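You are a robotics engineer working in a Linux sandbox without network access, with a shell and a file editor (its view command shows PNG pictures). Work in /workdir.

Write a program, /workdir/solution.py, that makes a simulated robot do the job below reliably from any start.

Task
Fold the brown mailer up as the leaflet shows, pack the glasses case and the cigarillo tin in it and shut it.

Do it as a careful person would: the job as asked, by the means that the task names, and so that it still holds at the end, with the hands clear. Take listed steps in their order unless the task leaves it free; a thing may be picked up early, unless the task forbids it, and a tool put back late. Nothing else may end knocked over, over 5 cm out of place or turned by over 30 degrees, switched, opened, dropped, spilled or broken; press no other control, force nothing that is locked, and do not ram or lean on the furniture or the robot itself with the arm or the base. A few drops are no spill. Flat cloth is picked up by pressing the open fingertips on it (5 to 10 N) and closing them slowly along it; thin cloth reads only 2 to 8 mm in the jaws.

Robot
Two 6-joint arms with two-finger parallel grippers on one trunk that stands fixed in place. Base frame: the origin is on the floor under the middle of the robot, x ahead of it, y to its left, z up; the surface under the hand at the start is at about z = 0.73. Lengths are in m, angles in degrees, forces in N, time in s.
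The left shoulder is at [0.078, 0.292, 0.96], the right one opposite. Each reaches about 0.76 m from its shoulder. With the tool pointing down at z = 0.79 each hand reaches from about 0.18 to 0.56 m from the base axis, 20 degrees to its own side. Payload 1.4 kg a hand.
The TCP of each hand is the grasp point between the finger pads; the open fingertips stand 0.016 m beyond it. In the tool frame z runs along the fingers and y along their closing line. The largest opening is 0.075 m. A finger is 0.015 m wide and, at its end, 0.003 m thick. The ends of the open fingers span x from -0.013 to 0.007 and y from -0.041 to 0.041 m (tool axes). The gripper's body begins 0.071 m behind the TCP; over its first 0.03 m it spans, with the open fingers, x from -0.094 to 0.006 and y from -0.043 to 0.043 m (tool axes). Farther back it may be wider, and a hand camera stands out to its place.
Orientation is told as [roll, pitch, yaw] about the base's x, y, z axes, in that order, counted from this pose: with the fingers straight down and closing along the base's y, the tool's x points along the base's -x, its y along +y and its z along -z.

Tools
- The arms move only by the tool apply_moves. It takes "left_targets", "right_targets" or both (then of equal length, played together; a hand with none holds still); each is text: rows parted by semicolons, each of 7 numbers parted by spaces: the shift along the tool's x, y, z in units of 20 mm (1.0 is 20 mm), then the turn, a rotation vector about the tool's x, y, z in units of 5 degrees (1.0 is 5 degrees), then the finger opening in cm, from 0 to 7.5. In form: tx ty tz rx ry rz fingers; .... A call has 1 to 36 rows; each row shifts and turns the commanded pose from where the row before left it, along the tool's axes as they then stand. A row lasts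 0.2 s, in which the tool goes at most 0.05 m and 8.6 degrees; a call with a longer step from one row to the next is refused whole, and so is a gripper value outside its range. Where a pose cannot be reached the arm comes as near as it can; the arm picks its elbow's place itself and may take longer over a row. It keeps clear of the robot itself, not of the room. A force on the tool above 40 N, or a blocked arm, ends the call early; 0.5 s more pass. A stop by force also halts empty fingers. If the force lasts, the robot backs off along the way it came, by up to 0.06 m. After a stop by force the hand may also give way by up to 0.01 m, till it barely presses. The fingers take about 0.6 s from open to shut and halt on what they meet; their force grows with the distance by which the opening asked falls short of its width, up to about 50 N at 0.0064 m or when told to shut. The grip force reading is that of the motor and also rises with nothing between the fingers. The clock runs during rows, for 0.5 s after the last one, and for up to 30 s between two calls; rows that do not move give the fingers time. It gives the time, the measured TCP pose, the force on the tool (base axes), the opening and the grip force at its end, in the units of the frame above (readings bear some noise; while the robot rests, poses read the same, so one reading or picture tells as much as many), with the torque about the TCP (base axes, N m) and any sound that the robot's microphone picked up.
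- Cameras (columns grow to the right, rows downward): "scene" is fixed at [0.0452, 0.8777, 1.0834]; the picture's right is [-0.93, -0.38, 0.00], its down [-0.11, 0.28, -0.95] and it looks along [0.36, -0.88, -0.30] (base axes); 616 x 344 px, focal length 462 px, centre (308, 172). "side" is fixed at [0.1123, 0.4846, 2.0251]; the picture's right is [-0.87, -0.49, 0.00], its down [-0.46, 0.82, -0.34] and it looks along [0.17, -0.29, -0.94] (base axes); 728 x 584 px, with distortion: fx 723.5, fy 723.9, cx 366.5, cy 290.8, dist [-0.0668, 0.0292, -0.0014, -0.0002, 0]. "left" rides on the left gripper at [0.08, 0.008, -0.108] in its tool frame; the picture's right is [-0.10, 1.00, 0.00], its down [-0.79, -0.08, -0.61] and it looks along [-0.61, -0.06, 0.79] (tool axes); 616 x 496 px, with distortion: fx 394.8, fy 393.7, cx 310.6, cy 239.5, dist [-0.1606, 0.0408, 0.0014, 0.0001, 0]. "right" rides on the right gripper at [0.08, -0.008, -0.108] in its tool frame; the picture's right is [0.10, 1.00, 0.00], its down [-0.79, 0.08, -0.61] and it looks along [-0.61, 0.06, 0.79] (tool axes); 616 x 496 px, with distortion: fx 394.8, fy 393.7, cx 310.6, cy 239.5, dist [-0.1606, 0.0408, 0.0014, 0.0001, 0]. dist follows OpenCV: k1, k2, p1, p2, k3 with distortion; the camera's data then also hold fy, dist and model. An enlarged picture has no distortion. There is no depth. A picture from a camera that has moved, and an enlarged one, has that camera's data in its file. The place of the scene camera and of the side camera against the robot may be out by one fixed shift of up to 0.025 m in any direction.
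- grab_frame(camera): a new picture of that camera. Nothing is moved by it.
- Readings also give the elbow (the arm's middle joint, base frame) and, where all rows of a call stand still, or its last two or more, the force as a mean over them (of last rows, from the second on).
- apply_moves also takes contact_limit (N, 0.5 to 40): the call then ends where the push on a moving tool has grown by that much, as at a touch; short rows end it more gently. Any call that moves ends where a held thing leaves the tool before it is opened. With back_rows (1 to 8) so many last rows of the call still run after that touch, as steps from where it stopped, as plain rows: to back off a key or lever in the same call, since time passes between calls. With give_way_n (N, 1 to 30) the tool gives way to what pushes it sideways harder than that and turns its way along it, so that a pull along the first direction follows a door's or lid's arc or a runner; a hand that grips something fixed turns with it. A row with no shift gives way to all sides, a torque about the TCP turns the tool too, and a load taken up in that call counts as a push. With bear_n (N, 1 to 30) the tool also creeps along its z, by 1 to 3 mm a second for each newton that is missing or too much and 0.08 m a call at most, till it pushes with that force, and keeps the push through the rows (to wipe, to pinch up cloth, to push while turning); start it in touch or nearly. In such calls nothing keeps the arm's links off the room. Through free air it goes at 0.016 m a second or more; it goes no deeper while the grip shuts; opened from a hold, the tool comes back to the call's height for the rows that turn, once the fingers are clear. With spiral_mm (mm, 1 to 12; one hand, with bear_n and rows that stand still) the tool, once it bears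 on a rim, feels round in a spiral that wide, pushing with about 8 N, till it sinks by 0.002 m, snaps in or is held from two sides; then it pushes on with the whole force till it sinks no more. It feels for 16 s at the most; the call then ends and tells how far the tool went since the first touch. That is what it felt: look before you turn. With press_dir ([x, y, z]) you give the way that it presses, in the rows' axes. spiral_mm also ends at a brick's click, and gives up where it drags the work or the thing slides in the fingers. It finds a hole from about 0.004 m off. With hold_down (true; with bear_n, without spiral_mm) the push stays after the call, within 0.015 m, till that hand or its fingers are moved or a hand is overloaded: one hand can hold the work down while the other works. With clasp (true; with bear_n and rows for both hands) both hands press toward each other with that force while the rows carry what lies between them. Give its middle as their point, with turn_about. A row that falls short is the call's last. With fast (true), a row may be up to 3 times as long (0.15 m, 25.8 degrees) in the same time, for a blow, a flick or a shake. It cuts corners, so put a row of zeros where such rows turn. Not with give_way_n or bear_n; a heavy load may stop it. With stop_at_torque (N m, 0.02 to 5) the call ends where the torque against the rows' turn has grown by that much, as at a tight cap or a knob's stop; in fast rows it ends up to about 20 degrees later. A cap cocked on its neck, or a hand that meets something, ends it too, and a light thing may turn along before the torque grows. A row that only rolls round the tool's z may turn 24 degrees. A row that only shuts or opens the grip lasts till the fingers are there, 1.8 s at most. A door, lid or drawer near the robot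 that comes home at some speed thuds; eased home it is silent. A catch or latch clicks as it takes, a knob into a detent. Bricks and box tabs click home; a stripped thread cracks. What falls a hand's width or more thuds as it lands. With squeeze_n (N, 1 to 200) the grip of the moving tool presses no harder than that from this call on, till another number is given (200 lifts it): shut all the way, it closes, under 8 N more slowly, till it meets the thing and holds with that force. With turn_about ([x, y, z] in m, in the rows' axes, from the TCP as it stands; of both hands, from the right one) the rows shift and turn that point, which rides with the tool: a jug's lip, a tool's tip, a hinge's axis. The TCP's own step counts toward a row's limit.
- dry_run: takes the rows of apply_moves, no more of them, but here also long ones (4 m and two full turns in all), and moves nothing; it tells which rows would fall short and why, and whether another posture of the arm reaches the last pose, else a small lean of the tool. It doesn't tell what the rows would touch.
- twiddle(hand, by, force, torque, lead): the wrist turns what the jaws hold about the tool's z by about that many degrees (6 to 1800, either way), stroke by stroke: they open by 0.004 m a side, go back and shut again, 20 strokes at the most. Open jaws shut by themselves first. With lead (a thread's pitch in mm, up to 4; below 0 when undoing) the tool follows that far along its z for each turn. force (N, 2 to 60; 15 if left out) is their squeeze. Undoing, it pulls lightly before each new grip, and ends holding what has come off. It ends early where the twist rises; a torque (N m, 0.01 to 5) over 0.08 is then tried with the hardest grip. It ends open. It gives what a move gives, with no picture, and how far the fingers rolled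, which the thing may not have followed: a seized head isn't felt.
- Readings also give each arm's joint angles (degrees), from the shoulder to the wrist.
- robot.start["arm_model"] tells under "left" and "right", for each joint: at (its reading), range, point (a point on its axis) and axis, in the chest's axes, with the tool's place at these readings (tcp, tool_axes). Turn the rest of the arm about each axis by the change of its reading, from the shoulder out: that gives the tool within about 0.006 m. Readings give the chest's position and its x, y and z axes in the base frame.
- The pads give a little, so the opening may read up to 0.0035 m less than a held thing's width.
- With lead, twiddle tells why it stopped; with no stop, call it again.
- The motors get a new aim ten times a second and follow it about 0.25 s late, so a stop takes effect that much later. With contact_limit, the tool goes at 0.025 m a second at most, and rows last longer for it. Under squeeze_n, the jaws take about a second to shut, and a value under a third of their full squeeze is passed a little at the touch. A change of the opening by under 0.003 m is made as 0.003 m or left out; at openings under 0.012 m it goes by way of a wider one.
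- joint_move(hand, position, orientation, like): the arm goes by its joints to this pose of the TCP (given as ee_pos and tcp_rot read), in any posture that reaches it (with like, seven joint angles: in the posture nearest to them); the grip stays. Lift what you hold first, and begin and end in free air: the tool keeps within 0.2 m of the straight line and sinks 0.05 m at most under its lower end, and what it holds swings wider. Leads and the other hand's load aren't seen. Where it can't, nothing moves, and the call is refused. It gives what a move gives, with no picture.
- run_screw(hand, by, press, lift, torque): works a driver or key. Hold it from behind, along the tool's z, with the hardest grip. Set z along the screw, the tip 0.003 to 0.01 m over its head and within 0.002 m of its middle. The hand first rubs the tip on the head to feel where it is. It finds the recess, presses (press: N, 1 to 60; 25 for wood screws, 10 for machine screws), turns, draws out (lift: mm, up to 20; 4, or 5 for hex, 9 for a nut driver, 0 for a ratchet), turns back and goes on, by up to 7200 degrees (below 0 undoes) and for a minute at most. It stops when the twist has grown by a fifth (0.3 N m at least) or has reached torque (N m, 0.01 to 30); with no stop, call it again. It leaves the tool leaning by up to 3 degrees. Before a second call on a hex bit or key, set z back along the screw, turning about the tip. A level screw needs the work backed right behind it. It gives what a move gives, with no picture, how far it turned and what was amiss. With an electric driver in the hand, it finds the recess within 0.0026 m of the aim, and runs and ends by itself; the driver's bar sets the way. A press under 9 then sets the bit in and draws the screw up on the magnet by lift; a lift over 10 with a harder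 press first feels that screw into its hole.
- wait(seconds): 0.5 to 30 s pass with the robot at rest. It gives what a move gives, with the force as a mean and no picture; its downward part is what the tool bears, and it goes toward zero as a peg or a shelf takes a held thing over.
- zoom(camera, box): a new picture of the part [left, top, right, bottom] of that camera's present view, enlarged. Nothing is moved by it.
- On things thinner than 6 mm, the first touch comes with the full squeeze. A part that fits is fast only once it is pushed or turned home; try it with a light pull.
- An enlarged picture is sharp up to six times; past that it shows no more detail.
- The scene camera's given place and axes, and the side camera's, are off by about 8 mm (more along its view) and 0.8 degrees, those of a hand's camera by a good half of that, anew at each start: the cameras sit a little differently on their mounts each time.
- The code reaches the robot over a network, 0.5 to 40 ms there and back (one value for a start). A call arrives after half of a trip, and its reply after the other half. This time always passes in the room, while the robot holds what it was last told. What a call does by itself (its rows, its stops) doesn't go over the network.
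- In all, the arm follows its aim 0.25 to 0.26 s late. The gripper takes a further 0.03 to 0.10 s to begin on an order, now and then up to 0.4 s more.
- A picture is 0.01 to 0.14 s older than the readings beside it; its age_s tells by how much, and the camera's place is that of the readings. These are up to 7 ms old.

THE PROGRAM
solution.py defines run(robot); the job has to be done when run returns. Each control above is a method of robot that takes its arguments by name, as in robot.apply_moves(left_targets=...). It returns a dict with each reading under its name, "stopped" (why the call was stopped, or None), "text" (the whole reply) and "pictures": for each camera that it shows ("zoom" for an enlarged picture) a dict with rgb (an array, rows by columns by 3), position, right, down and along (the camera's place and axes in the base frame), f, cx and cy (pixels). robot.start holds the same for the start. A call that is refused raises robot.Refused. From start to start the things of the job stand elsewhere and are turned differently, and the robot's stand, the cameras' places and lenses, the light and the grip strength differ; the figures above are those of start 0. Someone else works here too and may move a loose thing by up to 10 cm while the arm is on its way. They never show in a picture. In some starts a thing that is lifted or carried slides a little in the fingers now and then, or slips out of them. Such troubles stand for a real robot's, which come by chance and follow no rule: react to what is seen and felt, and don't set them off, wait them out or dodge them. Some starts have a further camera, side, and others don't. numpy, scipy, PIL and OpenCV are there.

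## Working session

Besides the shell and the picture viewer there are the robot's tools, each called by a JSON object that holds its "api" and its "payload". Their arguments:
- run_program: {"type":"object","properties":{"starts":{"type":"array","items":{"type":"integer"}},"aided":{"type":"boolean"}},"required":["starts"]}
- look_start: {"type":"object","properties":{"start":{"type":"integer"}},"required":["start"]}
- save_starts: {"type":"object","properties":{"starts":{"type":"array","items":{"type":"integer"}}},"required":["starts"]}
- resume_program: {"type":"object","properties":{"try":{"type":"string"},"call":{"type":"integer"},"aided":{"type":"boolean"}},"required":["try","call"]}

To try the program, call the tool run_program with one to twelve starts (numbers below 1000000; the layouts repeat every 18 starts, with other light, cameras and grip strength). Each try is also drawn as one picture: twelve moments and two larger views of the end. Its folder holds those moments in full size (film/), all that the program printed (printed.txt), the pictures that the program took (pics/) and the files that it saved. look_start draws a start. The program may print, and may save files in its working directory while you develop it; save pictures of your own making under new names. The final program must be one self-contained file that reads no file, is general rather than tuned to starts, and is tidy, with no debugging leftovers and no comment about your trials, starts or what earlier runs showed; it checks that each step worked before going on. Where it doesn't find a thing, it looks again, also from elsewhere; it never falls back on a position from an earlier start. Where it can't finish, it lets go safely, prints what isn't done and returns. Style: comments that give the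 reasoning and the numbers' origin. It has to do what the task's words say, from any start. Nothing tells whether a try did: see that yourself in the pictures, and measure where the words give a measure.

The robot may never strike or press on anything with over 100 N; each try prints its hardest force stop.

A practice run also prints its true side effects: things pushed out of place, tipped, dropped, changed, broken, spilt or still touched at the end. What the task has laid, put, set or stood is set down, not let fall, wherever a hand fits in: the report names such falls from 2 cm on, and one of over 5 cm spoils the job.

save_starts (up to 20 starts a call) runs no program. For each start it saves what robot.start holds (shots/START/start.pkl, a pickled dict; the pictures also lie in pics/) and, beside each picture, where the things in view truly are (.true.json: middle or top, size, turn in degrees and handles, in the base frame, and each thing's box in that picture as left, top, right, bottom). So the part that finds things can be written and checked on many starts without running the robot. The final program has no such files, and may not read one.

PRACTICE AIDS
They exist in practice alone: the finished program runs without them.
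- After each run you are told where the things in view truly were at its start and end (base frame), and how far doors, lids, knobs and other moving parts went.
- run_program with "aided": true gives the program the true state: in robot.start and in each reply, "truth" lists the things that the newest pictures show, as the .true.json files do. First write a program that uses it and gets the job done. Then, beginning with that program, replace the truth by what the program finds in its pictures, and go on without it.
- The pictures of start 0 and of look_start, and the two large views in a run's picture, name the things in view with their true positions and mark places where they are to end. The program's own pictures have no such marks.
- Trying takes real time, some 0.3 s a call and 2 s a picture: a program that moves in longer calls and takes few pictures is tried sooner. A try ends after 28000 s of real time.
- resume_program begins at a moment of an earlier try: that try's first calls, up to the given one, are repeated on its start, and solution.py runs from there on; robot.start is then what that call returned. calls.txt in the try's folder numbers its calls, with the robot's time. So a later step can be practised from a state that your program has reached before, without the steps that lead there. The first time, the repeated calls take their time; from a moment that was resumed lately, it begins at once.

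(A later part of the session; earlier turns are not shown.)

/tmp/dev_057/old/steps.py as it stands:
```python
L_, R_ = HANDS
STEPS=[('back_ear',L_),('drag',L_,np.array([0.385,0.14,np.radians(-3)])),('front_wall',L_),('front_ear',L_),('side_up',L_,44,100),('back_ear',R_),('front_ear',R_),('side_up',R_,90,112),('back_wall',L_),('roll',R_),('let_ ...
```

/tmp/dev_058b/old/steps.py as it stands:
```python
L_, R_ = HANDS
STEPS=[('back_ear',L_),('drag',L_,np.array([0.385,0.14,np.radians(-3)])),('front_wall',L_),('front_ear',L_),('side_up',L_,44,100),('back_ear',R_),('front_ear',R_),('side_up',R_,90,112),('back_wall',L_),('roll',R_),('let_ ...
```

```bash
cd /workdir/dev; cat steps.py
```

```text
# ---------------------------------------------------------------- the steps

# How a side wall stands after a failed roll (sprung back, or down but not clicked), and the lid once the hand has left it.
WALL_STATES = {h: [{'outer' + n: a, 'top' + n: b, 'inner' + n: c} for a, b, c in ((52, 52, 62), (90, 70, 110))] for h, n in LETTER.items()}
LID_STATES = [{'lid': 91, 'flap': 88}, {'lid': 55, 'flap': 57}]


class Job(Bench):
    """A crease keeps about 0.56 of the angle to which it was bent and held, so 90 degrees take some 155."""

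    def edge_lift(self, P, R):
        """Way points that lift a flat panel by friction, one open finger's pad pressed against its cut edge: near, bite, lift, off."""
        c, e, L = P.hinge, P.e, P.length
        need = MOMENT * P.width / L
        # Friction (0.5) must carry the lift with some to spare. A side panel gets less, or its other creases would buckle.
        press, top = (min(1 + 3 * need, 10.5), 50) if len(P.names) == 1 else (5, 70)

        def at(r, z, force=(0, 0, 0)):
            return self.way(c + e * r + UP * z, R, 7.5, force, np.sign(R[:, 1] @ e))

        lift = []
        for deg in range(5, top + 1, 5):
            r, t = rise(e, deg)
            lift.append(at(L * r @ e, L * r[2], t * need * min(1, deg / 20) - r * press * (1 - deg / 150)))
        bite = [at(L + 6, 0, -3 * UP), at(L, 0, -4.5 * e - 1.5 * UP), at(L, 0, -press * e)]
        return [at(L + 7, 30), at(L + 6, 8)], bite, lift, [at(L * r @ e + 10, L * r[2] + 2), at(L + 9, L * 0.6)]

    def raise_edge(self, h, P, R):
        """Leaves the panel standing some 17 degrees high, enough to get a finger behind it."""
        near = self.edge_lift(P, R)[0]
        self.travel(h, near[0])
        self.move({h: near[1:]}, 0.012)
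        self.look()
        near, bite, lift, off = self.edge_lift(P, R)
        self.move({h: near[1:]})
        self.settle(h)
        self.move({h: bite[:1]}, 0.004)
        high = np.clip((self.arm[h].true()[0] - bite[0].p)[2], -0.002, 0.005)  # the fingertip has felt where the table is
        bite, lift = [[w._replace(p=w.p + UP * high) for w in ways] for ways in (bite, lift)]
        self.move({h: bite[1:2]}, 0.003)
        self.work(h, bite[2:] + lift, 0.006)
        self.work(h, off, 0.01)
        self.look(3, **{P.names[0]: 18})
        if self.angle(*P.names) < 8:
            raise Halt('the panel did not come up')

    def push(self, hinge, e, length, deg, need, R, grip, drop=12, press=2.2):
        """The outer finger's pad against the back of a panel that stands at deg, overlapping its edge by drop mm.

        While the panel is low, the finger also presses toward the crease so as not to slip off."""
        r, t = rise(e, deg)
        across = np.cross(e, UP)
        down = unit(R[:, 2] - across * (R[:, 2] @ across))
        tip = r * length + down * min(drop, length * r[2] - 4) if down @ t < 0 else r * (length - drop)
        force = need * (t - r * np.interp(deg, (20, 45, 90), (press, 0.6 * press, 0)))
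        return self.way(hinge + UP * 1.5 + tip - t * 1.5, R, grip, force, np.sign(R[:, 1] @ e))

    def push_over(self, h, P, R, ways, step, rest):
        """Gets behind the panel, raising it first if it lies flat, and pushes it along ways(), which starts from its angle."""
        lies_flat = self.angle(*P.names) < 10
        if lies_flat:
            self.raise_edge(h, P, R)
        path = ways()
        first = self.nudged(path[0], P.e * 10)
        if lies_flat:
            self.move({h: [slack(first, 0.02)]}, 0.015)
        else:
            self.travel(h, slack(first, 0.02))
        self.move({h: [first]}, 0.015)
        self.work(h, path, step, rest)
        return path

    def crease_flat(self, h, panel, attitude, options, top, spots, enough=0.015, **also):
        """Folds a panel of the flat blank over to top degrees. An option is (place, lean along the crease, tilt, opening)."""
        name = panel(options[0]).names[0]

        def over(o, start):
            P = panel(o)
            need = MOMENT * P.width / (P.length - 8)
            # The front wall's flat ears land on the side panels at the end and have to bend too.
            last, press = (2.6, 1.6) if name == 'front' else (1, 2)
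            return [self.push(P.hinge, P.e, P.length, deg, need * np.interp(deg, (start, start + 18, 130, 150), (0.3, 1, 1, last)),
                              attitude(o, o[2]), o[3], press=press) for deg in np.linspace(start, top, 24)]

        def plan(o):
            near, bite, lift, _ = self.edge_lift(panel(o), attitude(o, 7))
            return [near[1], bite[2], lift[-1]] + few(over(o, 20))

        o = self.pair(h, options, plan, spots, [n for n in ('bearL', 'bearR') if n != name], enough, **{name: top})
        self.push_over(h, panel(o), attitude(o, 7), lambda: over(o, self.angle(name)), 0.007, 20 if name == 'front' else 12)
        back = [slack(w) for w in over(o, 0.6 * top - 15)[::-4]]
        self.work(h, back + [slack(back[-1], 0.04)], 0.015)
        self.look(3, **{name: 86}, **also)

    def back_ear(self, h):
        s = SIDE[h]
        self.crease_flat(h, lambda o: Flap(['bear' + LETTER[h]], np.array([o[0], s * 95, 0]), s * V, 54.3, 62),
                         lambda o, tilt: lean(0, o[1], -s * tilt), list(product([88], (0, 12, 24, 36), (10, 25, 40), [3])),
                         150, [(30, -s * 20), (30, -s * 50), (10, -s * 50)])

    def front_wall(self, h):
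        """The hand pushes as nearly in line with the holding one as room allows, or it would turn the blank."""
        s = SIDE[h]
        self.crease_flat(h, lambda o: Flap(['front'], np.array([-59, s * o[0], 0]), -U, 68, 190),
                         lambda o, tilt: turn(V, -tilt) @ lean(s * 90, 0, -s * o[1]),
                         [(v, roll, 7, 5) for v in (26, 33, 40, 48, 58) for roll in (24, 30)],
                         157, [(28, 0)], 0.005, fearL=-16, fearR=-16)

    def on_panel(self, name, uv, along, edge, grip, force=(0, 0, 0), tip=None, **folds):
        """The jaws astride a panel, folded as given: fingertips at uv, fingers along and straight edge facing these ways of the blank."""
        R, t = self.panel(name, **folds)
        z = unit(along)
        x = unit(edge - z * (z @ edge))
        return self.way(R @ [*uv, 0] + t, R @ np.column_stack([x, np.cross(z, x), z]), grip, force, tip=tip)

    def front_ear(self, h):
        """Grips the ear of the standing front wall and turns it in.

        An option is (slant, how far the hand is turned at first, further slant that it takes on to reach the end)."""
        s, name = SIDE[h], 'fear' + LETTER[h]

        def at(o, deg, grip=0, wall=91, lag=0):  # a little inward: any pull outward would undo the front wall's crease
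            slant = o[0] + np.interp(deg - lag - ear, (7, 45), (0, o[2]))
            return self.on_panel(name, (-99, s * 132), turn(UP, s * slant) @ U, -s * V, grip, **{'front': wall, name: deg})

        def astride(o, deg, wall, spare=0, push=0):
            """The hand is turned to o[1] already; its nearer pad lies spare mm from the end of the ear, which stands at deg."""
            w, behind = at(o, o[1], 0, wall, o[1] - deg), np.radians(o[1] - deg)
            pad = 54 * np.sin(behind) + 1.5 + spare  # from where the jaws will shut
            grip = min(7.5, 4 + (o[1] - ear) * 0.07, pad / 5 if push else 7.5)
            off = w.R[:, 1] * np.sign(w.R[:, 1] @ (at(o, o[1] - 10, 0, wall, o[1] - 10 - deg).p - w.p))
            shift = w.R[:, 0] * max(0, 48 - 54 * np.cos(behind)) + off * (pad - grip * 5) - UP * 10
            return Way(w.p + shift / 1000, w.R, grip, np.r_[-off * push, np.cross(w.R @ TIP, -off * push) * 0.5])

        def open_round(o):
            return astride(o, ear, self.angle('front'), np.interp(o[1] - ear, (0, 35), (18, 7)))

        def drawn(o):
            return [astride(o, deg, 91, 0, 2.5) for deg in np.arange(o[1] - 26, ear - 4, -7)[::-1]]

        ear = self.angle(name)
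        options = [(slant, ear + ahead, more) for more in (0, 7, 13) for ahead in (0, 20, 35, 50, 62, 72) for slant in (0, -15, 15)]
        o = self.pair(h, options, lambda o: [open_round(o)] + drawn(o)[::-3] + [at(o, deg) for deg in (max(o[1], 20), 90, 120, 153)],
                      [(30, -s * 20), (30, -s * 50), (10, -s * 50)], **{name: 153})
        self.travel(h, slack(open_round(o), 0.05))
        self.look()
        ear = self.angle(name)
        ways = [open_round(o)] + drawn(o)
        self.move({h: ways[:1]})
        self.move({h: ways[1:] + [at(o, o[1], ways[-1].grip), at(o, o[1])]}, 0.01, rest=2, squeeze_n=20)
        self.gripped(h, 0.003, 0.015)  # the ear may still lie slantwise in the jaws
        self.move({h: [at(o, deg) for deg in np.arange(153, o[1], -8)[::-1]]}, deg=8.3, rest=12)
        self.move({h: [at(o, deg) for deg in range(140, 89, -10)] + [at(o, 90, 2)]}, rest=1)
        self.lift_off(h, 0.05)
        self.look(3, **{name: 85})

    def inner_hinge(self, h, u, outer, hook):
        """Where the inner wall turns, with the hook's bend shared alike by the two creases of the top strip."""
        e = SIDE[h] * V
        return U * u + e * 98.2 + rise(e, outer)[0] * 68.1 + rise(e, outer + hook / 2)[0] * 6.7

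    def side_up(self, h, outer, hook):
        """Creases a side: the outer wall up to one angle, then the hook (top strip and inner wall) over to the other."""
        s, n = SIDE[h], LETTER[h]
        P = Flap(['top' + n, 'inner' + n], np.array([-5, s * 170, 0]), s * V, 68.3, 112)

        def path(o):
            now = self.angle('outer' + n), max(self.angle(*P.names), 18)
            keys = [now, (5, 45), (0.3 * outer, 55), (0.55 * outer, 55), (0.83 * outer, 55), (outer, 65), (outer, 90), (outer, hook)]
            return [self.push(self.inner_hinge(h, -5, A, K), s * V, 65.3, A + K, 1.8, lean(0, o[0], -s * o[1]),
                              np.interp(A + K, (20, 60), (4.5, 3)), 15, 1.5) for A, K in via(np.maximum(keys, now), 29)]

        def plan(o):
            near, bite, lift, _ = self.edge_lift(P, lean(0, o[0], -s * 7))
            return [near[1], bite[2], lift[-1]] + few(path(o))

        o = self.pair(h, list(product((0, 12, 24, 36), (15, 30))), plan, [(10, -s * 30), (10, -s * 55), (-12, -s * 20), (-12, -s * 45)])
        ways = self.push_over(h, P, lean(0, o[0], -s * 7), lambda: path(o), 0.01, 8)
        self.work(h, [slack(w, 0.003) for w in ways[:12:-3]] + [slack(ways[13], 0.05)], 0.015)
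        self.world.expect(3, **{'inner' + n: 8})
        self.look(3, **{'outer' + n: 0.54 * outer, 'top' + n: 0.43 * hook})

    def back_wall(self, h):
        """Swings the back wall up by its ear, as far as the hand can pitch in one stroke. Once it stands, the hand keeps it there."""
        s, g, start = SIDE[h], OTHER[h], self.angle('back')

        def stroke(pitch):
            end = min(94, start + 48 - pitch)
            return [self.on_ear(h, deg, 48 - end + deg, 0, -UP * np.interp(deg, (55, 90), (0, 6))) for deg in np.linspace(start, end, 9)], end

        pitches = [p for p in (-20, -12, -4, 4, 12, 20) if p > min(start - 56, 19)]
        if self.anchor and self.holding(g):
            pitch = self.best(h, pitches, lambda p: few(stroke(p)[0], 3), enough=0.003)
        else:
            pitch = self.pair(h, pitches, lambda p: few(stroke(p)[0], 3), [(-10, -s * 10), (10, -s * 20), (-20, -s * 30)], back=90)
            self.anchor, self.laid = (g, self.arm[g].aim), self.place
        if np.linalg.norm(stroke(pitch)[0][0].p - self.arm[h].aim.p) > 0.03:
            self.travel(h, slack(stroke(pitch)[0][0], 0.045)._replace(grip=4))
            self.look()
        ways, end = stroke(pitch)
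        self.move({h: [slack(ways[0])._replace(grip=3)]}, 0.015)
        self.move({h: [slack(ways[0])]}, rest=2, squeeze_n=50)
        self.gripped(h, 0.003)
        # The higher the lid is off the table, the nearer the mailer can come to where the last steps need it.
        final = FINAL_PLACE + U * np.clip(self.laid[0] - FINAL_PLACE[0], 0, 0.01)
        self.place = self.laid + (final - self.laid) * np.interp(start, (3, 17), (0, 1))
        if not self.in_place():
            hold, was = self.arm[g].aim, self.world.pose
            self.lift_off(g, 0.02)
            self.slide({h: self.on_ear(h, start, 48 - end + start, 0, -2 * UP), g: self.arm[g].aim})
            hold = self.carried(hold, was, self.place)
            self.anchor = g, hold
            self.move({g: [slack(hold), hold]}, 0.01)
            self.look(8, 5, back=start)
            ways = stroke(pitch)[0]
        self.move({h: ways}, rest=3)
        if end > 88:
            self.move({h: [self.on_ear(h, 91, min(48, 139 - end), 0, -10 * UP)]})
            self.anchor = h, self.arm[h].aim
            self.lift_off(g, 0.11)
            self.look(3, 5, back=89)
        else:
            back = ways[::-1][:1 + int(8 * 24 / (end - start))]
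            self.move({h: back + [slack(back[-1])._replace(grip=3)]}, rest=1)
            self.look(3, back=0.37 * end)

    def heel(self, h, z, grip, down=0):
        """At a pitch of 47 degrees the gripper's heel reaches a side wall's ridge while the fingers still pinch its foot."""
        return self.way((-36, SIDE[h] * 94.8, z), lean(0, 47), grip, -down * UP, tip=HEEL)

    def press_home(self, h):
        """Pinches a rolled wall, which brings its tabs over their slots, and presses on its ridge, harder by steps."""
        arm = self.arm[h]
        for z, squeeze in ((83, 35), (81, 50), (78, 50), (84, 50), (80, 50)):  # the tabs may drag on the floor: then lower and harder
            self.move({h: [self.heel(h, z, 1.6), self.heel(h, z + 4, 0)]}, rest=5, squeeze_n=squeeze)
            if not 0.004 < arm.opening < 0.0105:  # two walls and an ear are 9 mm
                continue
            for level, down in ((77, 0), (75, 1), (73, 3), (73, 8), (73, 13), (73, 18)):
                self.move({h: [self.heel(h, level, 0, down)]}, 0.005, rest=1, squeeze_n=5)  # a light pinch keeps the tabs in line
                if arm.felt > (21 if 'click' in self.heard else 29):  # well under the robot's stop at 40 N
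                    break
            self.move({h: [self.heel(h, 78, 0)]}, 0.005, rest=1)
            self.move({h: [self.heel(h, 78, 1.6)]}, rest=1)
            if 'click' in self.heard:
                return

    def roll(self, h):
        """Rolls a side wall over its two ears with the corner in the open jaws, pinches it, and presses its tabs home."""
        s, n = SIDE[h], LETTER[h]
        e, outer, hook = s * V, self.angle('outer' + n), self.angle('top' + n, 'inner' + n)
        pinched = outer + hook > 240

        def at(u, pitch, v, z, tilt, grip, inward, down):
            return self.way((u, s * v, z), lean(0, pitch, -s * tilt), grip, -e * inward - UP * down, s)

        def swing(o):
            """The inner finger leads the hook over the ears, the outer one brings the wall up behind it."""
            ways, low = [], min(outer, 60)
            for a in np.linspace(low - 10, 82, 14):
< truncated lines 262-364 >
...               self.goods[name] = near
        else:
            raise Lost('the %s does not stay where it is seen' % name)
        self.move({h: [pick(o)]}, 0.008)
        self.taken_from = pick(o)._replace(grip=0)
        self.move({h: [self.taken_from]}, rest=4, squeeze_n=25)
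        self.gripped(h, GOODS[name][0][1])
        self.arm[h].load = name
        self.move({h: [slack(self.taken_from, 0.03)]})
        return o[1:]

    def pack(self, name):
        """Lays the thing lengthwise on what is in the box already, in the very middle: the wings come down 10 mm from its ends."""
        h, size = 'right', GOODS[name][0]
        arm, wide = self.arm[h], size[1] * 100 + 0.7
        level = TABLE + 2 * HALF + sum(GOODS[n][0][2] for n in self.packed)
        high, off = TABLE + 0.095 - level, 0  # the walls are 68 mm high

        def put(slant, grip=0, up=0):
            return slack(self.jaws(np.r_[self.to_base([-2, -1000 * off, 0])[:2], self.world.pose[2] + np.pi / 2], level, 0, slant, grip), up)

        self.park('left')
        gripped_at, slant = self.pick_up(h, name, lambda slant: [put(slant, wide, high), put(slant, wide)])
        droop = size[0] / 2 * np.sin(np.radians(slant - gripped_at))
        high += droop
        self.travel(h, self.nudged(put(slant, 0, high), [-35, -200, 0]))
        self.look()
        self.gripped(h, size[1])
        self.move({h: [self.nudged(put(slant, 0, high), -20 * U), put(slant, 0, high)]})
        self.settle(h)
        off = self.in_jaws(h, name, gripped_at)
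        self.move({h: [put(slant, 0, high - 0.01)]})
        self.settle(h)
        self.move({h: [put(slant, 0, 0.012 + droop)]}, 0.012)
        if (arm.true()[0] - arm.aim.p)[2] > 0.015:
            raise Halt('the %s does not go into the box' % name)
        arm.load = None
        self.move({h: [put(slant, 0, -0.002)]}, 0.008, rest=1, squeeze_n=8)
        self.move({h: [put(slant, wide)]}, rest=2)
        self.move({h: [put(slant, wide, high), self.nudged(put(slant, wide, high), [-20, -20, 10])]})
        if not self.inside(name, self.look(3)):
            raise Lost('the %s is not in the box' % name)
        self.packed.append(name)

    def inside(self, name, views):
        """Whether some view shows 15 square cm of that thing's colour through the box's mouth."""
        for view in views:
            Rc, eye, _ = self.world.camera(view, self.world.x)
            mouth = np.array([self.to_base([u, v, 68]) for u, v in ((-59, -92), (59, -92), (59, 92), (-59, 92))])
            C = (mouth - eye) @ Rc
            if C[:, 2].min() > 0.02:
                shown = cv2.fillConvexPoly(np.zeros_like(view.hidden), view.pix(C).astype(np.int32), 1) & coloured(view, name)
                if shown.sum() * (C[:, 2].mean() / view.f[0]) ** 2 > 0.0015 * 0.5:
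                    return True
        return False

    def flap(self, h):
        """Bends the flap to about 105 degrees only: its spring against the front wall is what keeps the lid shut."""
        s = SIDE[h]

        def at(o, deg, grip=0, pull=0, lid=0):
            D = turn(UP, s * o[0])
            return self.on_panel('flap', (241.5 + 22, s * 45), D @ -U, D @ V * s, grip, pull * U, TIP, lid=lid, flap=deg)

        def path(o):
            start = self.angle('flap')
            return [at(o, deg, 0, np.interp(deg - start, (0, 15), (0, 2.2))) for deg in np.linspace(start, o[1], 15)]

        def astride(grip, back=0):
            w = at(o, self.angle('flap'), grip, 0, self.angle('lid'))
            return w._replace(p=w.p - w.R[:, 2] * back)

        o = self.pair(h, [(slant, top) for top in (104, 94, 84) for slant in (90, 78, 66)], lambda o: few(path(o)),
                      [(-59, -s * 30), (-59, -s * 50)], enough=0.004, flap=105, lid=3)
        self.travel(h, astride(4, 0.06))
        self.look()
        self.move({h: [astride(4)]}, 0.02)
        self.settle(h)
        self.move({h: [astride(0)]}, rest=2, squeeze_n=50)
        self.gripped(h, 0.003)
        self.work(h, path(o), 0.02, rest=8)
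        self.work(h, [at(o, deg) for deg in np.linspace(o[1], 0.56 * o[1], 7)[1:]], 0.02)
        self.let_go(h, 3, 0.06)
        self.world.expect(3, lid=0)
        self.look(3, flap=0.55 * o[1])

    def wing(self, h):
        """One finger pushes the wing round, then the jaws pinch it against the lid, so that it stays past 90 degrees.

        An option is (yaw, roll, how much less the hand rolls at first, where the wrist is near its stop)."""
        s, name = SIDE[h], 'wing' + LETTER[h]

        def at(o, deg, need=0, off=0, grip=7.5):
            """The front finger's innermost corner on the wing's outer face; the lid gives by 3 degrees a newton."""
            lid = self.angle('lid') + 3 * need * np.cos(np.radians(deg))
            R, t = self.panel(name, lid=lid, **{name: deg})
            hand = lean(s * o[0], 0, -s * (o[1] - np.interp(deg, (20, 90), (o[2], 0))))
            tip = TIP + [-0.005 * s * np.sign(hand[1, 0]), -np.sign(hand[0, 1]) * grip / 200, 0]
            spot = [187, s * (87.5 + np.interp(deg, (140, 175), (44, 30))), -np.interp(deg, (0, 90), (6, 1.5)) - off]
            return self.way(R @ spot + t, hand, grip, R @ [0, s * 0.15 * (deg < 100), 1] * need, tip=tip)

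        def plan(o):
            return [beside(o)] + [at(o, deg, 3.2) for deg in (0, 50, 90, 125)] + [at(o, 175, 0, 0, 0.6)]

        def beside(o):
            return self.nudged(at(o, self.angle(name), 0, 14), s * 40 * V)

        options = [(*o, less) for less in (0, 12, 24) for o in ((90, 45), (90, 38), (-90, 75), (-90, 68), (90, 32), (-90, 62))]
        o = self.pair(h, options, plan, [(-59, -s * 30), (-59, -s * 50), (-59, s * 25)], ('flap',), 0.01, **{name: 160})
        self.travel(h, beside(o))
        self.look()
        start = self.angle(name)
        self.move({h: [at(o, start, 0, 14)]})
        ways = [at(o, deg, np.interp(deg - start, (0, 15), (1, 3.2))) for deg in np.linspace(start, 125, 20)]
        ways += [at(o, deg, need, 0, grip) for deg, need, grip in via([(130, 3.2, 7), (145, 3, 3.5), (160, 1, 1.8), (175, 0, 0.6)], 10)]
        self.work(h, ways, 0.01)
        self.move({h: [ways[-1]._replace(grip=0)]}, rest=10, squeeze_n=12)
        back = [at(o, deg, 0, 3, grip) for deg, grip in via([(160, 2.5), (135, 5), (110, 7), (85, 7.5)], 7)]
        self.work(h, back + [self.nudged(back[-1], s * 40 * V)], 0.025)
        self.world.expect(3, lid=self.angle('lid'))
        self.look(3, **{name: 98})

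    def on_lid(self, h, roll, lid, flap, pitch, r, spare, back, down):
        """One fingertip on the flap, r from its crease, the other on the lid or spare short of it, pushing back and down so hard."""
        (A, a), (B, b) = [self.panel(n, lid=lid, flap=flap) for n in ('lid', 'flap')]
        hinge, front, across = A @ [127, 0, -1.5] + a, B @ [241.5 + r, -SIDE[h] * 20, -1.5] + b, turn(V, -pitch) @ U
        span = min((hinge - front) @ A[:, 2] / (across @ A[:, 2]) + spare, 75)
        return self.way(front + across * span / 2, turn(V, -pitch) @ lean(-SIDE[h] * 90, 0, -SIDE[h] * roll), span / 10, U * back - UP * down)

    def reopen(self, h, spots):
        """A lid that has been down yields too easily for its flap to be curled: shut fingers under the flap's end bend it back."""
        def path(o):
            end = rise(U, self.angle('lid') + 90)[0] * 114.5 + rise(U, self.angle('lid', 'flap') + 90)[0] * 61
            start, R = np.degrees(np.arctan2(end[2], -end[0])), turn(V, -o[0]) @ lean(-SIDE[h] * 90, 0, -SIDE[h] * o[1])
            return [self.push(np.array([56, 0, 68]), -U, np.linalg.norm(end), deg, 1.5, R, 0, 18, 0.5)
                    for deg in np.linspace(start, start + self.angle('lid') + 32, 20)]

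        o = self.pair(h, list(product((40, 30), (15, 30))), lambda o: few(path(o)), spots, press=13)
        self.travel(h, self.nudged(path(o)[0], [-25, 0, -5]))
        ways = path(o)
        self.move({h: ways}, 0.015, rest=10)
        self.move({h: [self.nudged(ways[-1], [-130, 0, -20])]})
        self.look(5, 10, lid=4, flap=self.angle('flap'))

    def shut(self, h):
        """Curls the flap under until it rests on the wings, brings the lid down so that all three enter the box, and presses it home."""
        s = SIDE[h]

        def path(o):
            """The forces are those of the two creases on the fingers. The front finger guides the flap in from just over the front wall."""
            lid, flap, pitch = self.angle('lid'), self.angle('flap'), o[1]
            keys = [(lid, flap, pitch, 42, 26, 0, 0), (lid + 7, flap + 16, pitch, 42, 22, 0, 2), (lid + 10, 90, pitch, 40, 18, 1.2, 4.5),
                    (lid + 11, 105, pitch, 38, 16, 2.6, 6), (lid + 12, 117, pitch - 3, 38, 14, 4, 6.5),
                    (lid + 15, 117, pitch - 6, 38, 0, 3.5, 7), (max(26, lid + 19), 117, pitch - 7, 38, 0, 2.5, 7.5),
                    (38, 117, -6, 38, 0, 3.5, 7.5), (46, 117, -3, 40, 0, 4, 8), (54, 117, 5, 41, 0, 4, 7.5), (62, 117, 14, 40, 0, 3, 7),
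                    (70, 115, 18, 32, 0, 1.5, 7)]
            return [self.on_lid(h, o[0], *k) for k in via(keys, 3 * len(keys) - 2)]

        def press(lid, r, pitch, grip, force):
            """The rear finger alone, square on the lid at r from its crease; a push along the lid would make it slide."""
            R, t = self.panel('lid', lid=lid)
            return self.way(R @ [127 + r, -s * 20, -1] + t, turn(V, -pitch) @ lean(-s * 90, 0, -s * o[0]), grip, force * R[:, 2], s)

        o, ridge = (20, 0), [(-25, -s * 95.5)]
        if 15 < self.angle('lid') < 65:
            self.reopen(h, ridge)
        if self.angle('lid') < 65:
            o = self.pair(h, [(roll, pitch) for pitch in (0, 8, 16) for roll in (20, 30)],
                          lambda o: [slack(path(o)[0], 0.025)] + few(path(o), 7), ridge, press=13)
            self.travel(h, slack(path(o)[0], 0.025))
            self.look()
            ways = path(o)
            self.move({h: ways[:13]}, 0.01, rest=1)
            self.move({h: ways[13:16]}, 0.01, rest=4, squeeze_n=14)  # the jaws must hold the corner before the lid goes on
            down = [press(*k) for k in via([(74, 64, 12, 6.5, 8), (80, 64, 4, 7.5, 9), (91, 64, -4, 7.5, 11)], 7)]
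            self.move({h: ways[16:] + down}, 0.01, rest=6)
            self.move({h: [slack(down[-1], up) for up in (0, 0.05)]})
            self.look(5, 8, LID_STATES[1:], **LID_STATES[0])
            if self.angle('lid') < 65:
                raise Halt('the lid sprang open')
        w = press(90, 98, 0, 0, 9)
        self.travel(h, slack(w, 0.05))
        self.move({h: [slack(w), w]}, 0.012, rest=12)
        self.move({h: [slack(w), slack(w, 0.1)]})
        self.look(3, 8, LID_STATES[1:], **LID_STATES[0])

    def steps(self):
        """What is to be done, how, how to tell that it is, and the creases that a failed attempt may have left anywhere."""
        L, R = HANDS

        def crease(what, act, least, *names, also=(), states=()):
            return what, act, lambda: self.angle(*names) >= least, names + also, states

        return [
            ('find the mailer', self.calibrate, lambda: self.table is not None, ()),
            crease('fold the left back ear', lambda: self.back_ear(L), 65, 'bearL'),
            ('slide the mailer within reach', self.bring_near, lambda: self.place is not None and self.in_place(1.5), ()),
            crease('fold the right back ear', lambda: self.back_ear(R), 65, 'bearR'),
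            crease('raise the front wall', lambda: self.front_wall(L), 84, 'front', also=('fearL', 'fearR')),
            crease('fold the left front ear', lambda: self.front_ear(L), 72, 'fearL', also=('front',)),
            crease('crease the left side', lambda: self.side_up(L, 44, 100), 55, 'outerL', 'topL', 'innerL'),
            crease('fold the right front ear', lambda: self.front_ear(R), 72, 'fearR', also=('front',)),
            crease('crease the right side', lambda: self.side_up(R, 90, 112), 80, 'outerR', 'topR', 'innerR'),
            ('raise the back wall and roll the right side', self.first_side, lambda: R in self.rolled,
             ('back', 'outerR', 'topR', 'innerR'), WALL_STATES[R]),
            ('roll the left side', lambda: self.roll(L), lambda: L in self.rolled, ('outerL', 'topL', 'innerL'), WALL_STATES[L]),
            *[('pack the ' + n, lambda n=n: self.pack(n), lambda n=n: n in self.packed, ()) for n in GOODS],
            crease('fold the flap', lambda: self.flap(R), 42, 'flap', also=('lid',)),
            crease('fold the right wing', lambda: self.wing(R), 88, 'wingR', also=('lid',)),
            crease('fold the left wing', lambda: self.wing(L), 88, 'wingL', also=('lid',)),
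            crease('shut the lid', lambda: self.shut(L), 87, 'lid', also=('flap',), states=LID_STATES)]

    def hands_off(self, hands=HANDS):
        """Frees the hands and raises them; a thing that is still in the jaws is first put back."""
        for h in hands:
            arm = self.arm[h]
            if arm.load and arm.opening > 0.03:
                self.travel(h, slack(self.taken_from, 0.03))
                self.move({h: [self.taken_from]}, 0.008, rest=1)
            arm.load = None
            if (arm.aim.p + arm.aim.R @ TIP)[2] < TABLE + 0.2:
                self.let_go(h, max(arm.aim.grip, 3) if arm.aim.grip else max(arm.opening * 100 + 0.7, 3), 0.04)

    def recover(self, trouble, creases, states):
        if self.anchor:
            h, hold = self.anchor
            self.move({h: [hold]}, 0.01)
            self.hands_off([OTHER[h]])
        else:
            self.hands_off()
        self.world.expect(15, **{n: self.angle(n) for n in creases})
        if self.anchor or not isinstance(trouble, Lost):
            return self.look(8, others=states)
        if self.table is not None:
            for h in HANDS:
                self.park(h)
            self.survey()

    def attempt(self, what, act, done, creases, states=()):
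        """Up to four tries at one step, each from what is seen after the last."""
        trouble = None
        for _ in range(4):
            try:
                if trouble:
                    self.recover(trouble, creases, states)
                    trouble = None
                if not (done() or self.anchor or self.in_place(3)) and self.angle('lid') < 20:
                    self.drag()
                if not done():
                    act()
                if done():
                    return
            except (Halt, self.robot.Refused) as error:
                trouble = error
        raise Halt(trouble or 'it does not stay')


def run(robot):
    job = Job(robot)
    todo = job.steps()
    try:
        while todo:
            job.attempt(*todo[0])
            todo.pop(0)
    except Halt as why:
        print('Not done: %s (%s).' % (', '.join(step[0] for step in todo), why))
    try:
        job.hands_off()
        for h in HANDS:
            job.park(h)
    except (Halt, robot.Refused) as why:
        print('The hands could not be parked (%s).' % why)
```

```bash
cd /workdir/dev; sed -n 258,368p steps.py
```

```text
        def swing(o):
            """The inner finger leads the hook over the ears, the outer one brings the wall up behind it."""
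            ways, low = [], min(outer, 60)
            for a in np.linspace(low - 10, 82, 14):
                k, r, need = [np.interp(a, (low, low + 17, 82), x) for x in ((hook, hook + 8, max(70, hook + 8)), (22, 22, 28), (0.3, 2, 2.7))]
                along, t = rise(e, a + k)
                p = self.inner_hinge(h, 0, a, 10) + UP * 1.5 + along * r - t * 1.5
                span = np.clip(p[2] - 30, 0, 42)
                ways.append(at(*o, p @ e + span, p[2] - span, 45, span / 7, -need * t @ e, -need * t[2]))
            return ways

        def close(o):
            keys = [(*o, 47, 45, 6, 2.5, 2), (*o, 48, 30, 5.4, 3, 2.5), (*o, 47, 15, 4.8, 3, 3),
                    (22, 44, 43, 5, 4, 2.5, 4), (26, 47, 36, 0, 3.2, 2, 4), (26, 47, 30, 0, 2.4, 1, 2)]
            return [at(u, pitch, 99.7, *k) for u, pitch, *k in via(keys, 16)]

        def plan(o):
            return few(swing(o), 3) * (not pinched) + few(close(o), 3) + [self.heel(h, 70, 0, 14)]

        options = [(15, 40), (20, 46), (5, 32)]
        if self.rolled:  # the pinch jolts the holding hand, whose reading must stay under the robot's stop
            o = self.pair(h, options, plan, [(-10, -s * 30), (-10, -s * 50), (10, -s * 40)], LID, press=11)
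        else:  # the other hand holds the back wall
            o = self.best(h, options, plan, off=LID)
        self.travel(h, slack(self.heel(h, 150, 3) if pinched else swing(o)[0], 0.02))
        self.look()
        self.heard = ''
        try:
            self.move({h: [self.heel(h, 86, 3)] if pinched else swing(o) + close(o)}, 0.01)
            self.press_home(h)
            self.let_go(h)
        finally:
            if 'click' in self.heard:
                self.world.lock(*[k + n for k in ('outer', 'top', 'inner', 'fear', 'bear')])
                self.rolled.append(h)
                self.anchor = None
        if h in self.rolled:
            self.look(5)
        else:
            self.world.expect(3, **{'fear' + n: 88, 'bear' + n: 88})
            self.look(5, 8, WALL_STATES[h][1:], **WALL_STATES[h][0])

    def first_side(self):
        for _ in range(8):
            if self.holding('left') and self.angle('back') > 80:
                break
            self.back_wall('left')
        else:
            raise Halt('the back wall does not stay up')
        self.roll('right')
        if self.rolled:
            self.let_go('left')
            self.world.expect(2, back=89)
            self.look(3, bearL=self.angle('bearL'))

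    def jaws(self, pose, floor, end, slant, grip):
        """Across a thing that lies so, slanting toward one end so that the box's walls are missed; the tips 3 mm above its floor."""
        R = rotmat(UP * (pose[2] + np.pi * end)) @ lean(0, slant)
        return Way([*pose[:2], floor + 0.003] + unit(R[:, 0] * [1, 1, 0]) * 0.002 - R @ (TIP + [0.005, 0, 0]), R, grip)

    def spot(self, h, name, floor, was):
        """Where the hand's camera sees the thing, the same way round as it was."""
        now = find_goods(self.world, [self.view(h)], name, floor)
        if now is None:
            raise Lost('the %s is not where it was' % name)
        return now - UP * np.pi * np.round((now[2] - was[2]) / np.pi)

    def in_jaws(self, h, name, slant):
        """How far the held thing has slid away from the camera. Its height is left free, so its width tells how near it is."""
        view, R = self.view(h), lean(0, slant)
        seen = [rays[own] for rays, own in outlines(view, name)]
        if not seen:
            raise Lost('the %s is not in the hand' % name)
        eye = R @ (view.p + self.world.x[self.world.at[h + ' cam'][:3]] - TIP - [0.005, 0, 0])
        meant = np.array([0.002, 0, 0, -0.003])
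        slid = fit_block(name, max(seen, key=len), R @ view.R, eye, view.f[0], meant, [0.02, 0.002, 0.03, 0.005])[0] - meant[0]
        return np.clip(slid, -0.04, 0.04) if abs(slid) > 0.008 else 0  # less is within the error of this measure

    def pick_up(self, h, name, put):
        """Grips the thing in its middle and lifts it a little. Gives the hand's slant, and the slant that it needs at the box.

        The two differ only where the trunk leaves no other way; the thing then levels itself as it is set down."""
        if name not in self.goods:
            raise Lost('the %s is not to be seen' % name)

        def pick(o):
            return self.jaws(self.goods[name], floor, o[0], o[1], 7.5)

        def vantage(slant):
            """From 11 cm the camera sees both ends, and the more upright the better."""
            R = self.jaws(self.goods[name], floor, o[0], slant, 0).R
            return Way([*self.goods[name][:2], floor + 0.02] - R @ [-0.035, 0, 0.11], R, 7.5)

        for _ in range(4):  # until it is still seen, from just above, where the hand has gone for it
            on_board = name in self.board and np.linalg.norm((self.goods[name] - self.board[name])[:2]) < 0.03
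            floor = TABLE + BOARD * on_board
            options = [(end, slant - less, slant) for less in (0, 8, 15) for slant in (22, 27, 32, 40) for end in (0, 1)]
            o = self.best(h, options, lambda o: [pick(o)] + put(o[2]), enough=0.008)
            self.travel(h, vantage(self.best(h, (0, 10, 20, 30, 40), lambda slant: [vantage(slant)], off=NAMES)))
            was, self.goods[name] = self.goods[name], self.spot(h, name, floor, self.goods[name])
            if (np.abs(self.goods[name] - was) < [0.02, 0.02, 0.2]).all():
                self.travel(h, slack(pick(o), 0.03))
                self.settle(h)
                near = self.spot(h, name, floor, self.goods[name])
                if (np.abs(near - self.goods[name]) < [0.02, 0.02, 0.2]).all():
                    break
                self.goods[name] = near
        else:
            raise Lost('the %s does not stay where it is seen' % name)
        self.move({h: [pick(o)]}, 0.008)
        self.taken_from = pick(o)._replace(grip=0)
```

```bash
cd /workdir/dev; cat job.py
```

```text
# ---------------------------------------------------------------- looking, holding and sliding

LETTER = {'left': 'L', 'right': 'R'}
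LID = ('lid', 'flap', 'wingL', 'wingR')
MOMENT = 1.26  # N mm with which a crease resists, per mm of its length, from the force readings while folding
FINAL_PLACE = np.array([0.378, 0.17, 0])  # from here both arms reach round the standing lid, and clear the trunk at the rolls
Choice = namedtuple('Choice', 'room option hold')
Flap = namedtuple('Flap', 'names hinge e length width')  # a panel to lift: creases, a point on them, its direction when flat


def lean(yaw=0, pitch=0, roll=0):
    """Hand attitude in the box frame; pitch points the fingers toward the lid, roll toward the left."""
    return turn(U, roll) @ turn(V, -pitch) @ turn(UP, yaw) @ R0


def rise(e, deg):
    """The direction of a panel that lay along e and has risen by deg, and the way in which it folds on."""
    t = np.radians(deg)
    return e * np.cos(t) + UP * np.sin(t), UP * np.cos(t) - e * np.sin(t)


def few(ways, n=5):
    return [ways[i] for i in np.linspace(0, len(ways) - 1, n).round().astype(int)]


def via(keys, n):
    """n rows evenly along a table of key values."""
    keys = np.array(keys, float)
    return np.column_stack([np.interp(np.linspace(0, len(keys) - 1, n), range(len(keys)), k) for k in keys.T])


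class Bench(Rig):
    """What the steps share: finding things, and one hand holding the mailer while the other works."""

    def __init__(self, robot):
        super().__init__(robot)
        self.goods, self.packed, self.rolled = {}, [], []
        self.place = self.laid = self.table = self.board = self.taken_from = None
        self.anchor = None  # a hand and its hold that must stay: until a side is locked, a raised lid would tip the mailer back

    def angle(self, *names):
        return sum(self.world.angles()[n] for n in names)

    def panel(self, name, **folds):
        """The axes and the shift that take a point of the flat blank to where it is on this panel, folded so."""
        Rs, ts = fold({**self.world.angles(), **folds})
        return Rs[NAMES.index(name)], ts[NAMES.index(name)] * 1000

    def look(self, slid=1.5, sd=8, others=(), **folds):
        """Updates the estimate, given that the mailer may have slid by some mm and that these creases should stand so.

        others lists different ways in which they may have come to stand."""
        world, views = self.world, [self.view(h) for h in HANDS] + [self.close_up()]
        for view, name in product(views, [arm.load for arm in self.arm.values() if arm.load]):
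            view.hidden |= cv2.dilate(coloured(view, name), np.ones((15, 15)))
        world.expect(sd, **folds)
        x, P, doubted, fits = world.x, world.P, world.doubted, []
        for mm in (slid, 20):
            world.x, world.P, world.doubted = x.copy(), P.copy(), doubted
            world.drift(mm)
            world.update(views, others)
            fits.append((world.match(views) - 0.03 * len(fits), world.x, world.P))
            if fits[0][0] > 0.8:
                break
        share, world.x, world.P = max(fits, key=lambda f: f[0])
        if share < 0.55:
            world.x, world.P, world.doubted = x, P, doubted
            raise Lost('the mailer is not where it was')
        return views

    def survey(self):
        """Finds the mailer and the goods from above, trying other vantage points if one of them does not show."""
        views, world = [], self.world
        x, P, doubted = world.x.copy(), world.P.copy(), world.doubted
        for spots in ([(0.33, 0.33, -0.12, 1.04, 20), (0.26, 0.33, -0.12, 0.97, 0)],
                      [(0.40, 0.45, -0.30, 1.02, 25), (0.30, 0.18, -0.35, 1.0, 10)]):
            for ahead, left, right, z, pitch in spots:
                self.move({h: [Way(np.array([ahead, y, z]), lean(0, pitch), 0)] for h, y in zip(HANDS, (left, right))}, 0.04, 8, rest=2)
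                views += [self.view(h) for h in HANDS]
            views.append(self.view('scene'))
            world.x, world.P, world.doubted = x.copy(), P.copy(), doubted
            world.locate(views)
            seen = {n: find_goods(world, views, n, TABLE + BOARD) for n in GOODS if n not in self.packed}
            self.goods.update({n: pose for n, pose in seen.items() if pose is not None})
            if world.match(views) > 0.55 and all(pose is not None for pose in seen.values()):
                break
        if world.match(views) < 0.55:
            world.x, world.P, world.doubted = x, P, doubted
            raise Lost('the mailer is not to be seen')
        return views

    def calibrate(self):
        """Looks at the flat blank from three attitudes of each hand, which tells the joints' errors apart; maps the table."""
        views = self.survey()
        self.move({'left': [Way(np.array([0.27, 0.5, 0.98]), lean(30), 7.5)], 'right': [Way(np.array([0.3, -0.35, 0.98]), R0, 7.5)]}, 0.04, 8)
        for h, s in SIDE.items():
            arm, home, errors = self.arm[h], self.arm[h].aim, []
            for u, v, z, yaw, tilt in ((60, 100, 150, 0, 0), (30, 120, 100, -55, 20), (60, 60, 100, 50, 10)):
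                p = self.to_base([u, s * v, z])
                out = (p - arm.kin.pt[0]) * [1, 1, 0]
                tilt += max(0, np.linalg.norm(out) - 0.42) * 200  # farther out, the hand has to lean to reach
                R = turn(np.cross(out, UP), tilt) @ lean(np.degrees(np.arctan2(out[1], out[0])) + s * yaw)
                self.move({h: [Way(p, R, 7.5)]}, 0.04, 8, rest=2)
                views.append(self.view(h))
                self.world.update(views[-1:])
                errors.append(views[-1].mount_error(arm.opening))
                if self.world.match(views[-1:]) < 0.5:
                    raise Lost('the mailer is not where it was')
            errors = [e for e in errors if e is not None]
            if errors:
                self.world.observe(self.world.at[h + ' cam'][:3], np.median(errors, 0), 0.0005)
            self.move({h: [home]}, 0.04, 8)
        self.table = self.world.free_table(views)
        self.board = dict(self.goods)

    def places(self):
        """Where the unfolded mailer could lie clear of other things, beginning near the middle of where both arms have room."""
        Rs, ts = fold(self.world.angles())
        rim = np.einsum('nij,nj->ni', Rs[EDGE_PANEL], EDGE_AT) + ts[EDGE_PANEL]
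        rim = rim[rim[:, 0] > -0.065]  # the front wall may overhang the table
        margin = np.where(np.abs(rim[:, 1]) > 0.225, 0.022, 0.012)  # a finger must fit beside a flat side panel

        def crowding(pose, part=slice(None)):
            room = sample(self.table, cell(rim[part] @ rotmat(UP * pose[2]).T + [*pose[:2], 0])[None])[0]
            return np.maximum(margin[part] - room, 0).max() + (room == 0).mean()

        def cost(pose):
            """On the way, the near half may pass over the table's edge."""
            on_way = max(crowding(self.world.pose + (pose - self.world.pose) * t, rim[:, 0] > 0) for t in (0.4, 0.6, 0.8))
            return np.linalg.norm((pose - FINAL_PLACE + UP * 0.02) * [1, 0.6, 0.15]) + 12 * crowding(pose) + 2 * on_way

        poses = [min(np.array(list(product(np.arange(0.33, 0.421, 0.005), y + np.array([0, 0.01, 0.02]), [heading]))), key=cost)
                 for y, heading in product(np.arange(0.1, 0.26, 0.03), np.radians([-16, -11, -6, -2, 3, 8]))]
        poses.sort(key=cost)
        return [pose for pose in poses if crowding(pose) < crowding(poses[0]) + 0.005]

    def in_place(self, slackness=1):
        return self.place is None or (np.abs(self.world.pose - self.place) < np.array([0.007, 0.012, 0.055]) * slackness).all()

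    def holding(self, h):
        return self.arm[h].aim.force.any()

    def on_front_wall(self, w):
        return self.packed and self.to_box(w.p)[0] < -50

    def lift_off(self, h, by=0.04):
        aim = self.arm[h].aim
        if self.on_front_wall(aim):
            self.let_go(h, 3, 0.05)
        else:
            self.move({h: [slack(aim), slack(aim, by)]})

    def let_go(self, h, grip=4, by=0.08):
        """Opens the jaws, draws the hand back along its fingers as far as there is room, and raises them over the walls."""
        w = slack(self.arm[h].aim)._replace(grip=grip)
        self.move({h: [slack(self.arm[h].aim), w]}, rest=1)

        def out(d):
            back = w._replace(p=w.p - w.R[:, 2] * d)
            return [back, slack(back, max(0, TABLE + 0.1 - (back.p + back.R @ TIP)[2]))]

        need = min(0, self.room(h, [w]) - 0.003)
        self.move({h: out(self.best(h, np.linspace(by, 0, 4), out, -1, need))})

    def park(self, h):
        if self.holding(h):
            self.lift_off(h)
        self.travel(h, Way(np.array([0.3, 0.42 if h == 'left' else -0.25, 0.97]), lean(-SIDE[h] * 55), 7.5))  # facing the mailer

    def holds(self, h, spots, press):
        """Ways to hold the mailer: shut fingers pressing on its floor or on a side wall's ridge, or a grip on its front wall."""
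        s = SIDE[h]
        if abs(spots[0][1]) > 90:
            return [self.way((u, v, 71), lean(0, pitch, -s * roll), 0, -press * UP) for u, v in spots for pitch in (0, 15) for roll in (50, 58)]
        if self.packed:
            return [self.way((u, v, 46), lean(yaw, 0, -s * roll), 0, -6 * UP) for u, v in spots for roll in (25, 40, 10) for yaw in (90, -90)]
        leans = [(0, 10, 20), (0, 25, 35), (-30, 20, 30), (-60, 10, 20), (-60, 20, 35), (0, 10, 45), (-30, 35, 20),
                 (-30, 30, 45), (-90, 0, 45), (30, 25, 30), (0, 45, 15), (0, 25, 20), (-30, 20, 15), (0, 25, 5)]
        return [self.way((u, v, 3), lean(s * yaw, pitch, -s * roll), 0, -press * UP) for u, v in spots for yaw, pitch, roll in leans]

    def carried(self, w, start, end):
        """The way point moved along with the mailer from one pose to another."""
        D = rotmat(UP * (end[2] - start[2]))
        return Way([*end[:2], 0] + D @ (w.p - [*start[:2], 0]), D @ w.R, w.grip, np.r_[D @ w.force[:3], D @ w.force[3:]])

    def hold(self, h, w):
        planned = self.world.pose
        if self.holding(h):
            self.lift_off(h)
        if self.room(h, [slack(w, 0.03), w]) < 0.005:
            self.park(OTHER[h])
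        self.travel(h, slack(w, 0.045)._replace(grip=3) if self.on_front_wall(w) else slack(w, 0.03))
        self.look()
        w = self.carried(w, planned, self.world.pose)
        if self.on_front_wall(w):
            self.move({h: [slack(w)._replace(grip=3)]}, 0.015)
            self.move({h: [slack(w)]}, rest=2, squeeze_n=50)
        elif self.packed:  # the ridge is only 7 mm wide
            self.move({h: [slack(w, 0.005)]}, 0.015)
            self.settle(h, 0.001)
        self.move({h: [slack(w), w]}, 0.01)

    def choose(self, h, options, plan, holds, off, enough, folds):
        """The option for hand h and the hold for the other that leave the most room, or the first that leave enough."""
        stages = [{}] + [{n: deg * k for n, deg in folds.items()} for k in np.linspace(0.12, 1, 8) if folds]
        clear = []
        for w in holds:
            body = self.sweep(OTHER[h], [w])
            if body.spare > 0:
                upper = body.true[(body.true[:, 2] > TABLE + 0.03) & (np.linalg.norm(body.true[:, :3] - w.p, axis=1) > 0.025)]
                if all(self.world.off_card(upper, NAMES[2 if self.packed else 1:], **f) > 0.002 for f in stages):
                    clear.append((w, body))
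        best = Choice(-0.006, None, None)
        for option in options if clear else ():
            mine = self.sweep(h, plan(option), off)
            for w, body in clear if mine.spare > best.room else ():
                best = max(best, Choice(min(mine.spare, body.spare + 0.005, gap(mine, body), enough), option, w), key=lambda c: c.room)
            if best.room >= enough:
                break
        return best

    def pair(self, h, options, plan, spots, off=(), enough=0.015, press=16, **folds):
        """Picks an option for hand h and takes a hold near one of the spots with the other, moving the mailer if they lack room.

        folds tells how far the work will swing its panels, which the holding hand must keep clear of. A press of 16 N
        keeps the blank from turning, and leaves room under the robot's stop at 40 N for the joints' friction."""
        g = OTHER[h]
        if self.holding(h):
            self.lift_off(h)
        now = self.arm[g].aim
        if self.holding(g) and np.linalg.norm(self.to_box(now.p + now.R @ TIP)[:2] - spots, axis=1).min() < 15:
            for option in options[:9]:
                if self.room(h, plan(option), off=off) > 0.006:
                    return option

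        def choice(pose, enough):
            with self.world.supposing(pose):
                return self.choose(h, options, plan, self.holds(g, spots, press), off, enough, folds)

        best = choice(self.world.pose, enough)
        if best.room < 0.001 and self.place is not None and self.angle('back') < 12:
            place = roomiest(self.places(), lambda pose: choice(pose, 0.006).room, best.room + 0.003, 0.005)
            if place is not None:
                self.place = place
                self.drag()
                best = choice(self.world.pose, enough)
        if best.option is None:
            raise Halt('there is no room for both arms')
        self.hold(g, best.hold)
        return best.option

    def work(self, h, ways, step, rest=0):
        """Hand h pushes along these way points while the holding hand leans against each push; the table takes the rest."""
        ways, hold = fill(self.arm[h].aim, ways, step, 7), self.arm[OTHER[h]].aim
        pushes = [w.force[:3] * [1, 1, 0] for w in ways]
        forces = [-0.8 * f + hold.force[:3] * UP if self.packed else -0.55 * f - UP * max(16, 1.9 * np.linalg.norm(f)) for f in pushes]
        braced = [hold._replace(force=np.r_[f, np.cross(hold.R @ TIP, f)]) for f in forces]
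        self.move({h: ways, OTHER[h]: braced}, 0.05, 8, rest=rest)

    def on_ear(self, h, wall, pitch, grip=0, force=(0, 0, 0)):
        """Astride the standing back ear, with the back wall risen by so many degrees."""
        r, t = rise(U, wall)
        return self.way([59, SIDE[h] * 95, 1.5] + r * 33 + t * 26, lean(0, pitch), grip, force)

    def slide(self, ways):
        """Moves the hands, one of which grips the mailer, so that it comes to its place."""
        now = self.world.pose
        self.move({h: [self.carried(w, now, p) for p in np.linspace(now, self.place, 5)] for h, w in ways.items()}, 0.012, 3)
        for h in ways:
            self.settle(h)
        self.world.x[self.world.at['box']] = self.place

    def drag(self):
        """Slides the mailer to its place: by the left back ear while that is free, else by the front wall."""
        h = 'left'
        self.park('right')
        if self.holding(h):
            self.lift_off(h)

        def handle(o, grip=0):
            if self.rolled:
                return self.way((-59, 30, 46), lean(o[1], 0, -o[0]), grip, -UP)
            return self.on_ear(h, self.angle('back'), o[0], grip, -UP)

        o = self.best(h, list(product((0, 12, 24, -12, 36), (90, -90))),
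                      lambda o: [self.carried(handle(o), self.world.pose, p) for p in np.linspace(self.world.pose, self.place, 5)])
        self.travel(h, slack(handle(o, 4), 0.045))
        self.look()
        self.move({h: [slack(handle(o, 4))]}, 0.015)
        self.move({h: [slack(handle(o))]}, rest=2, squeeze_n=50)
        self.gripped(h, 0.003)
        self.slide({h: handle(o)})
        self.let_go(h, by=0.05)
        self.look(8)

    def bring_near(self):
        if self.place is None:
            self.place = self.places()[0]
        if not self.in_place(1.5):
            self.drag()

    def gripped(self, h, width, more=0.005):
        """The pads give by up to 3.5 mm, but empty jaws read under 1 mm."""
        if not max(width - 0.006, 0.0008) < self.arm[h].opening < width + more:
            raise Halt('the %s hand has missed its grip' % h)
```

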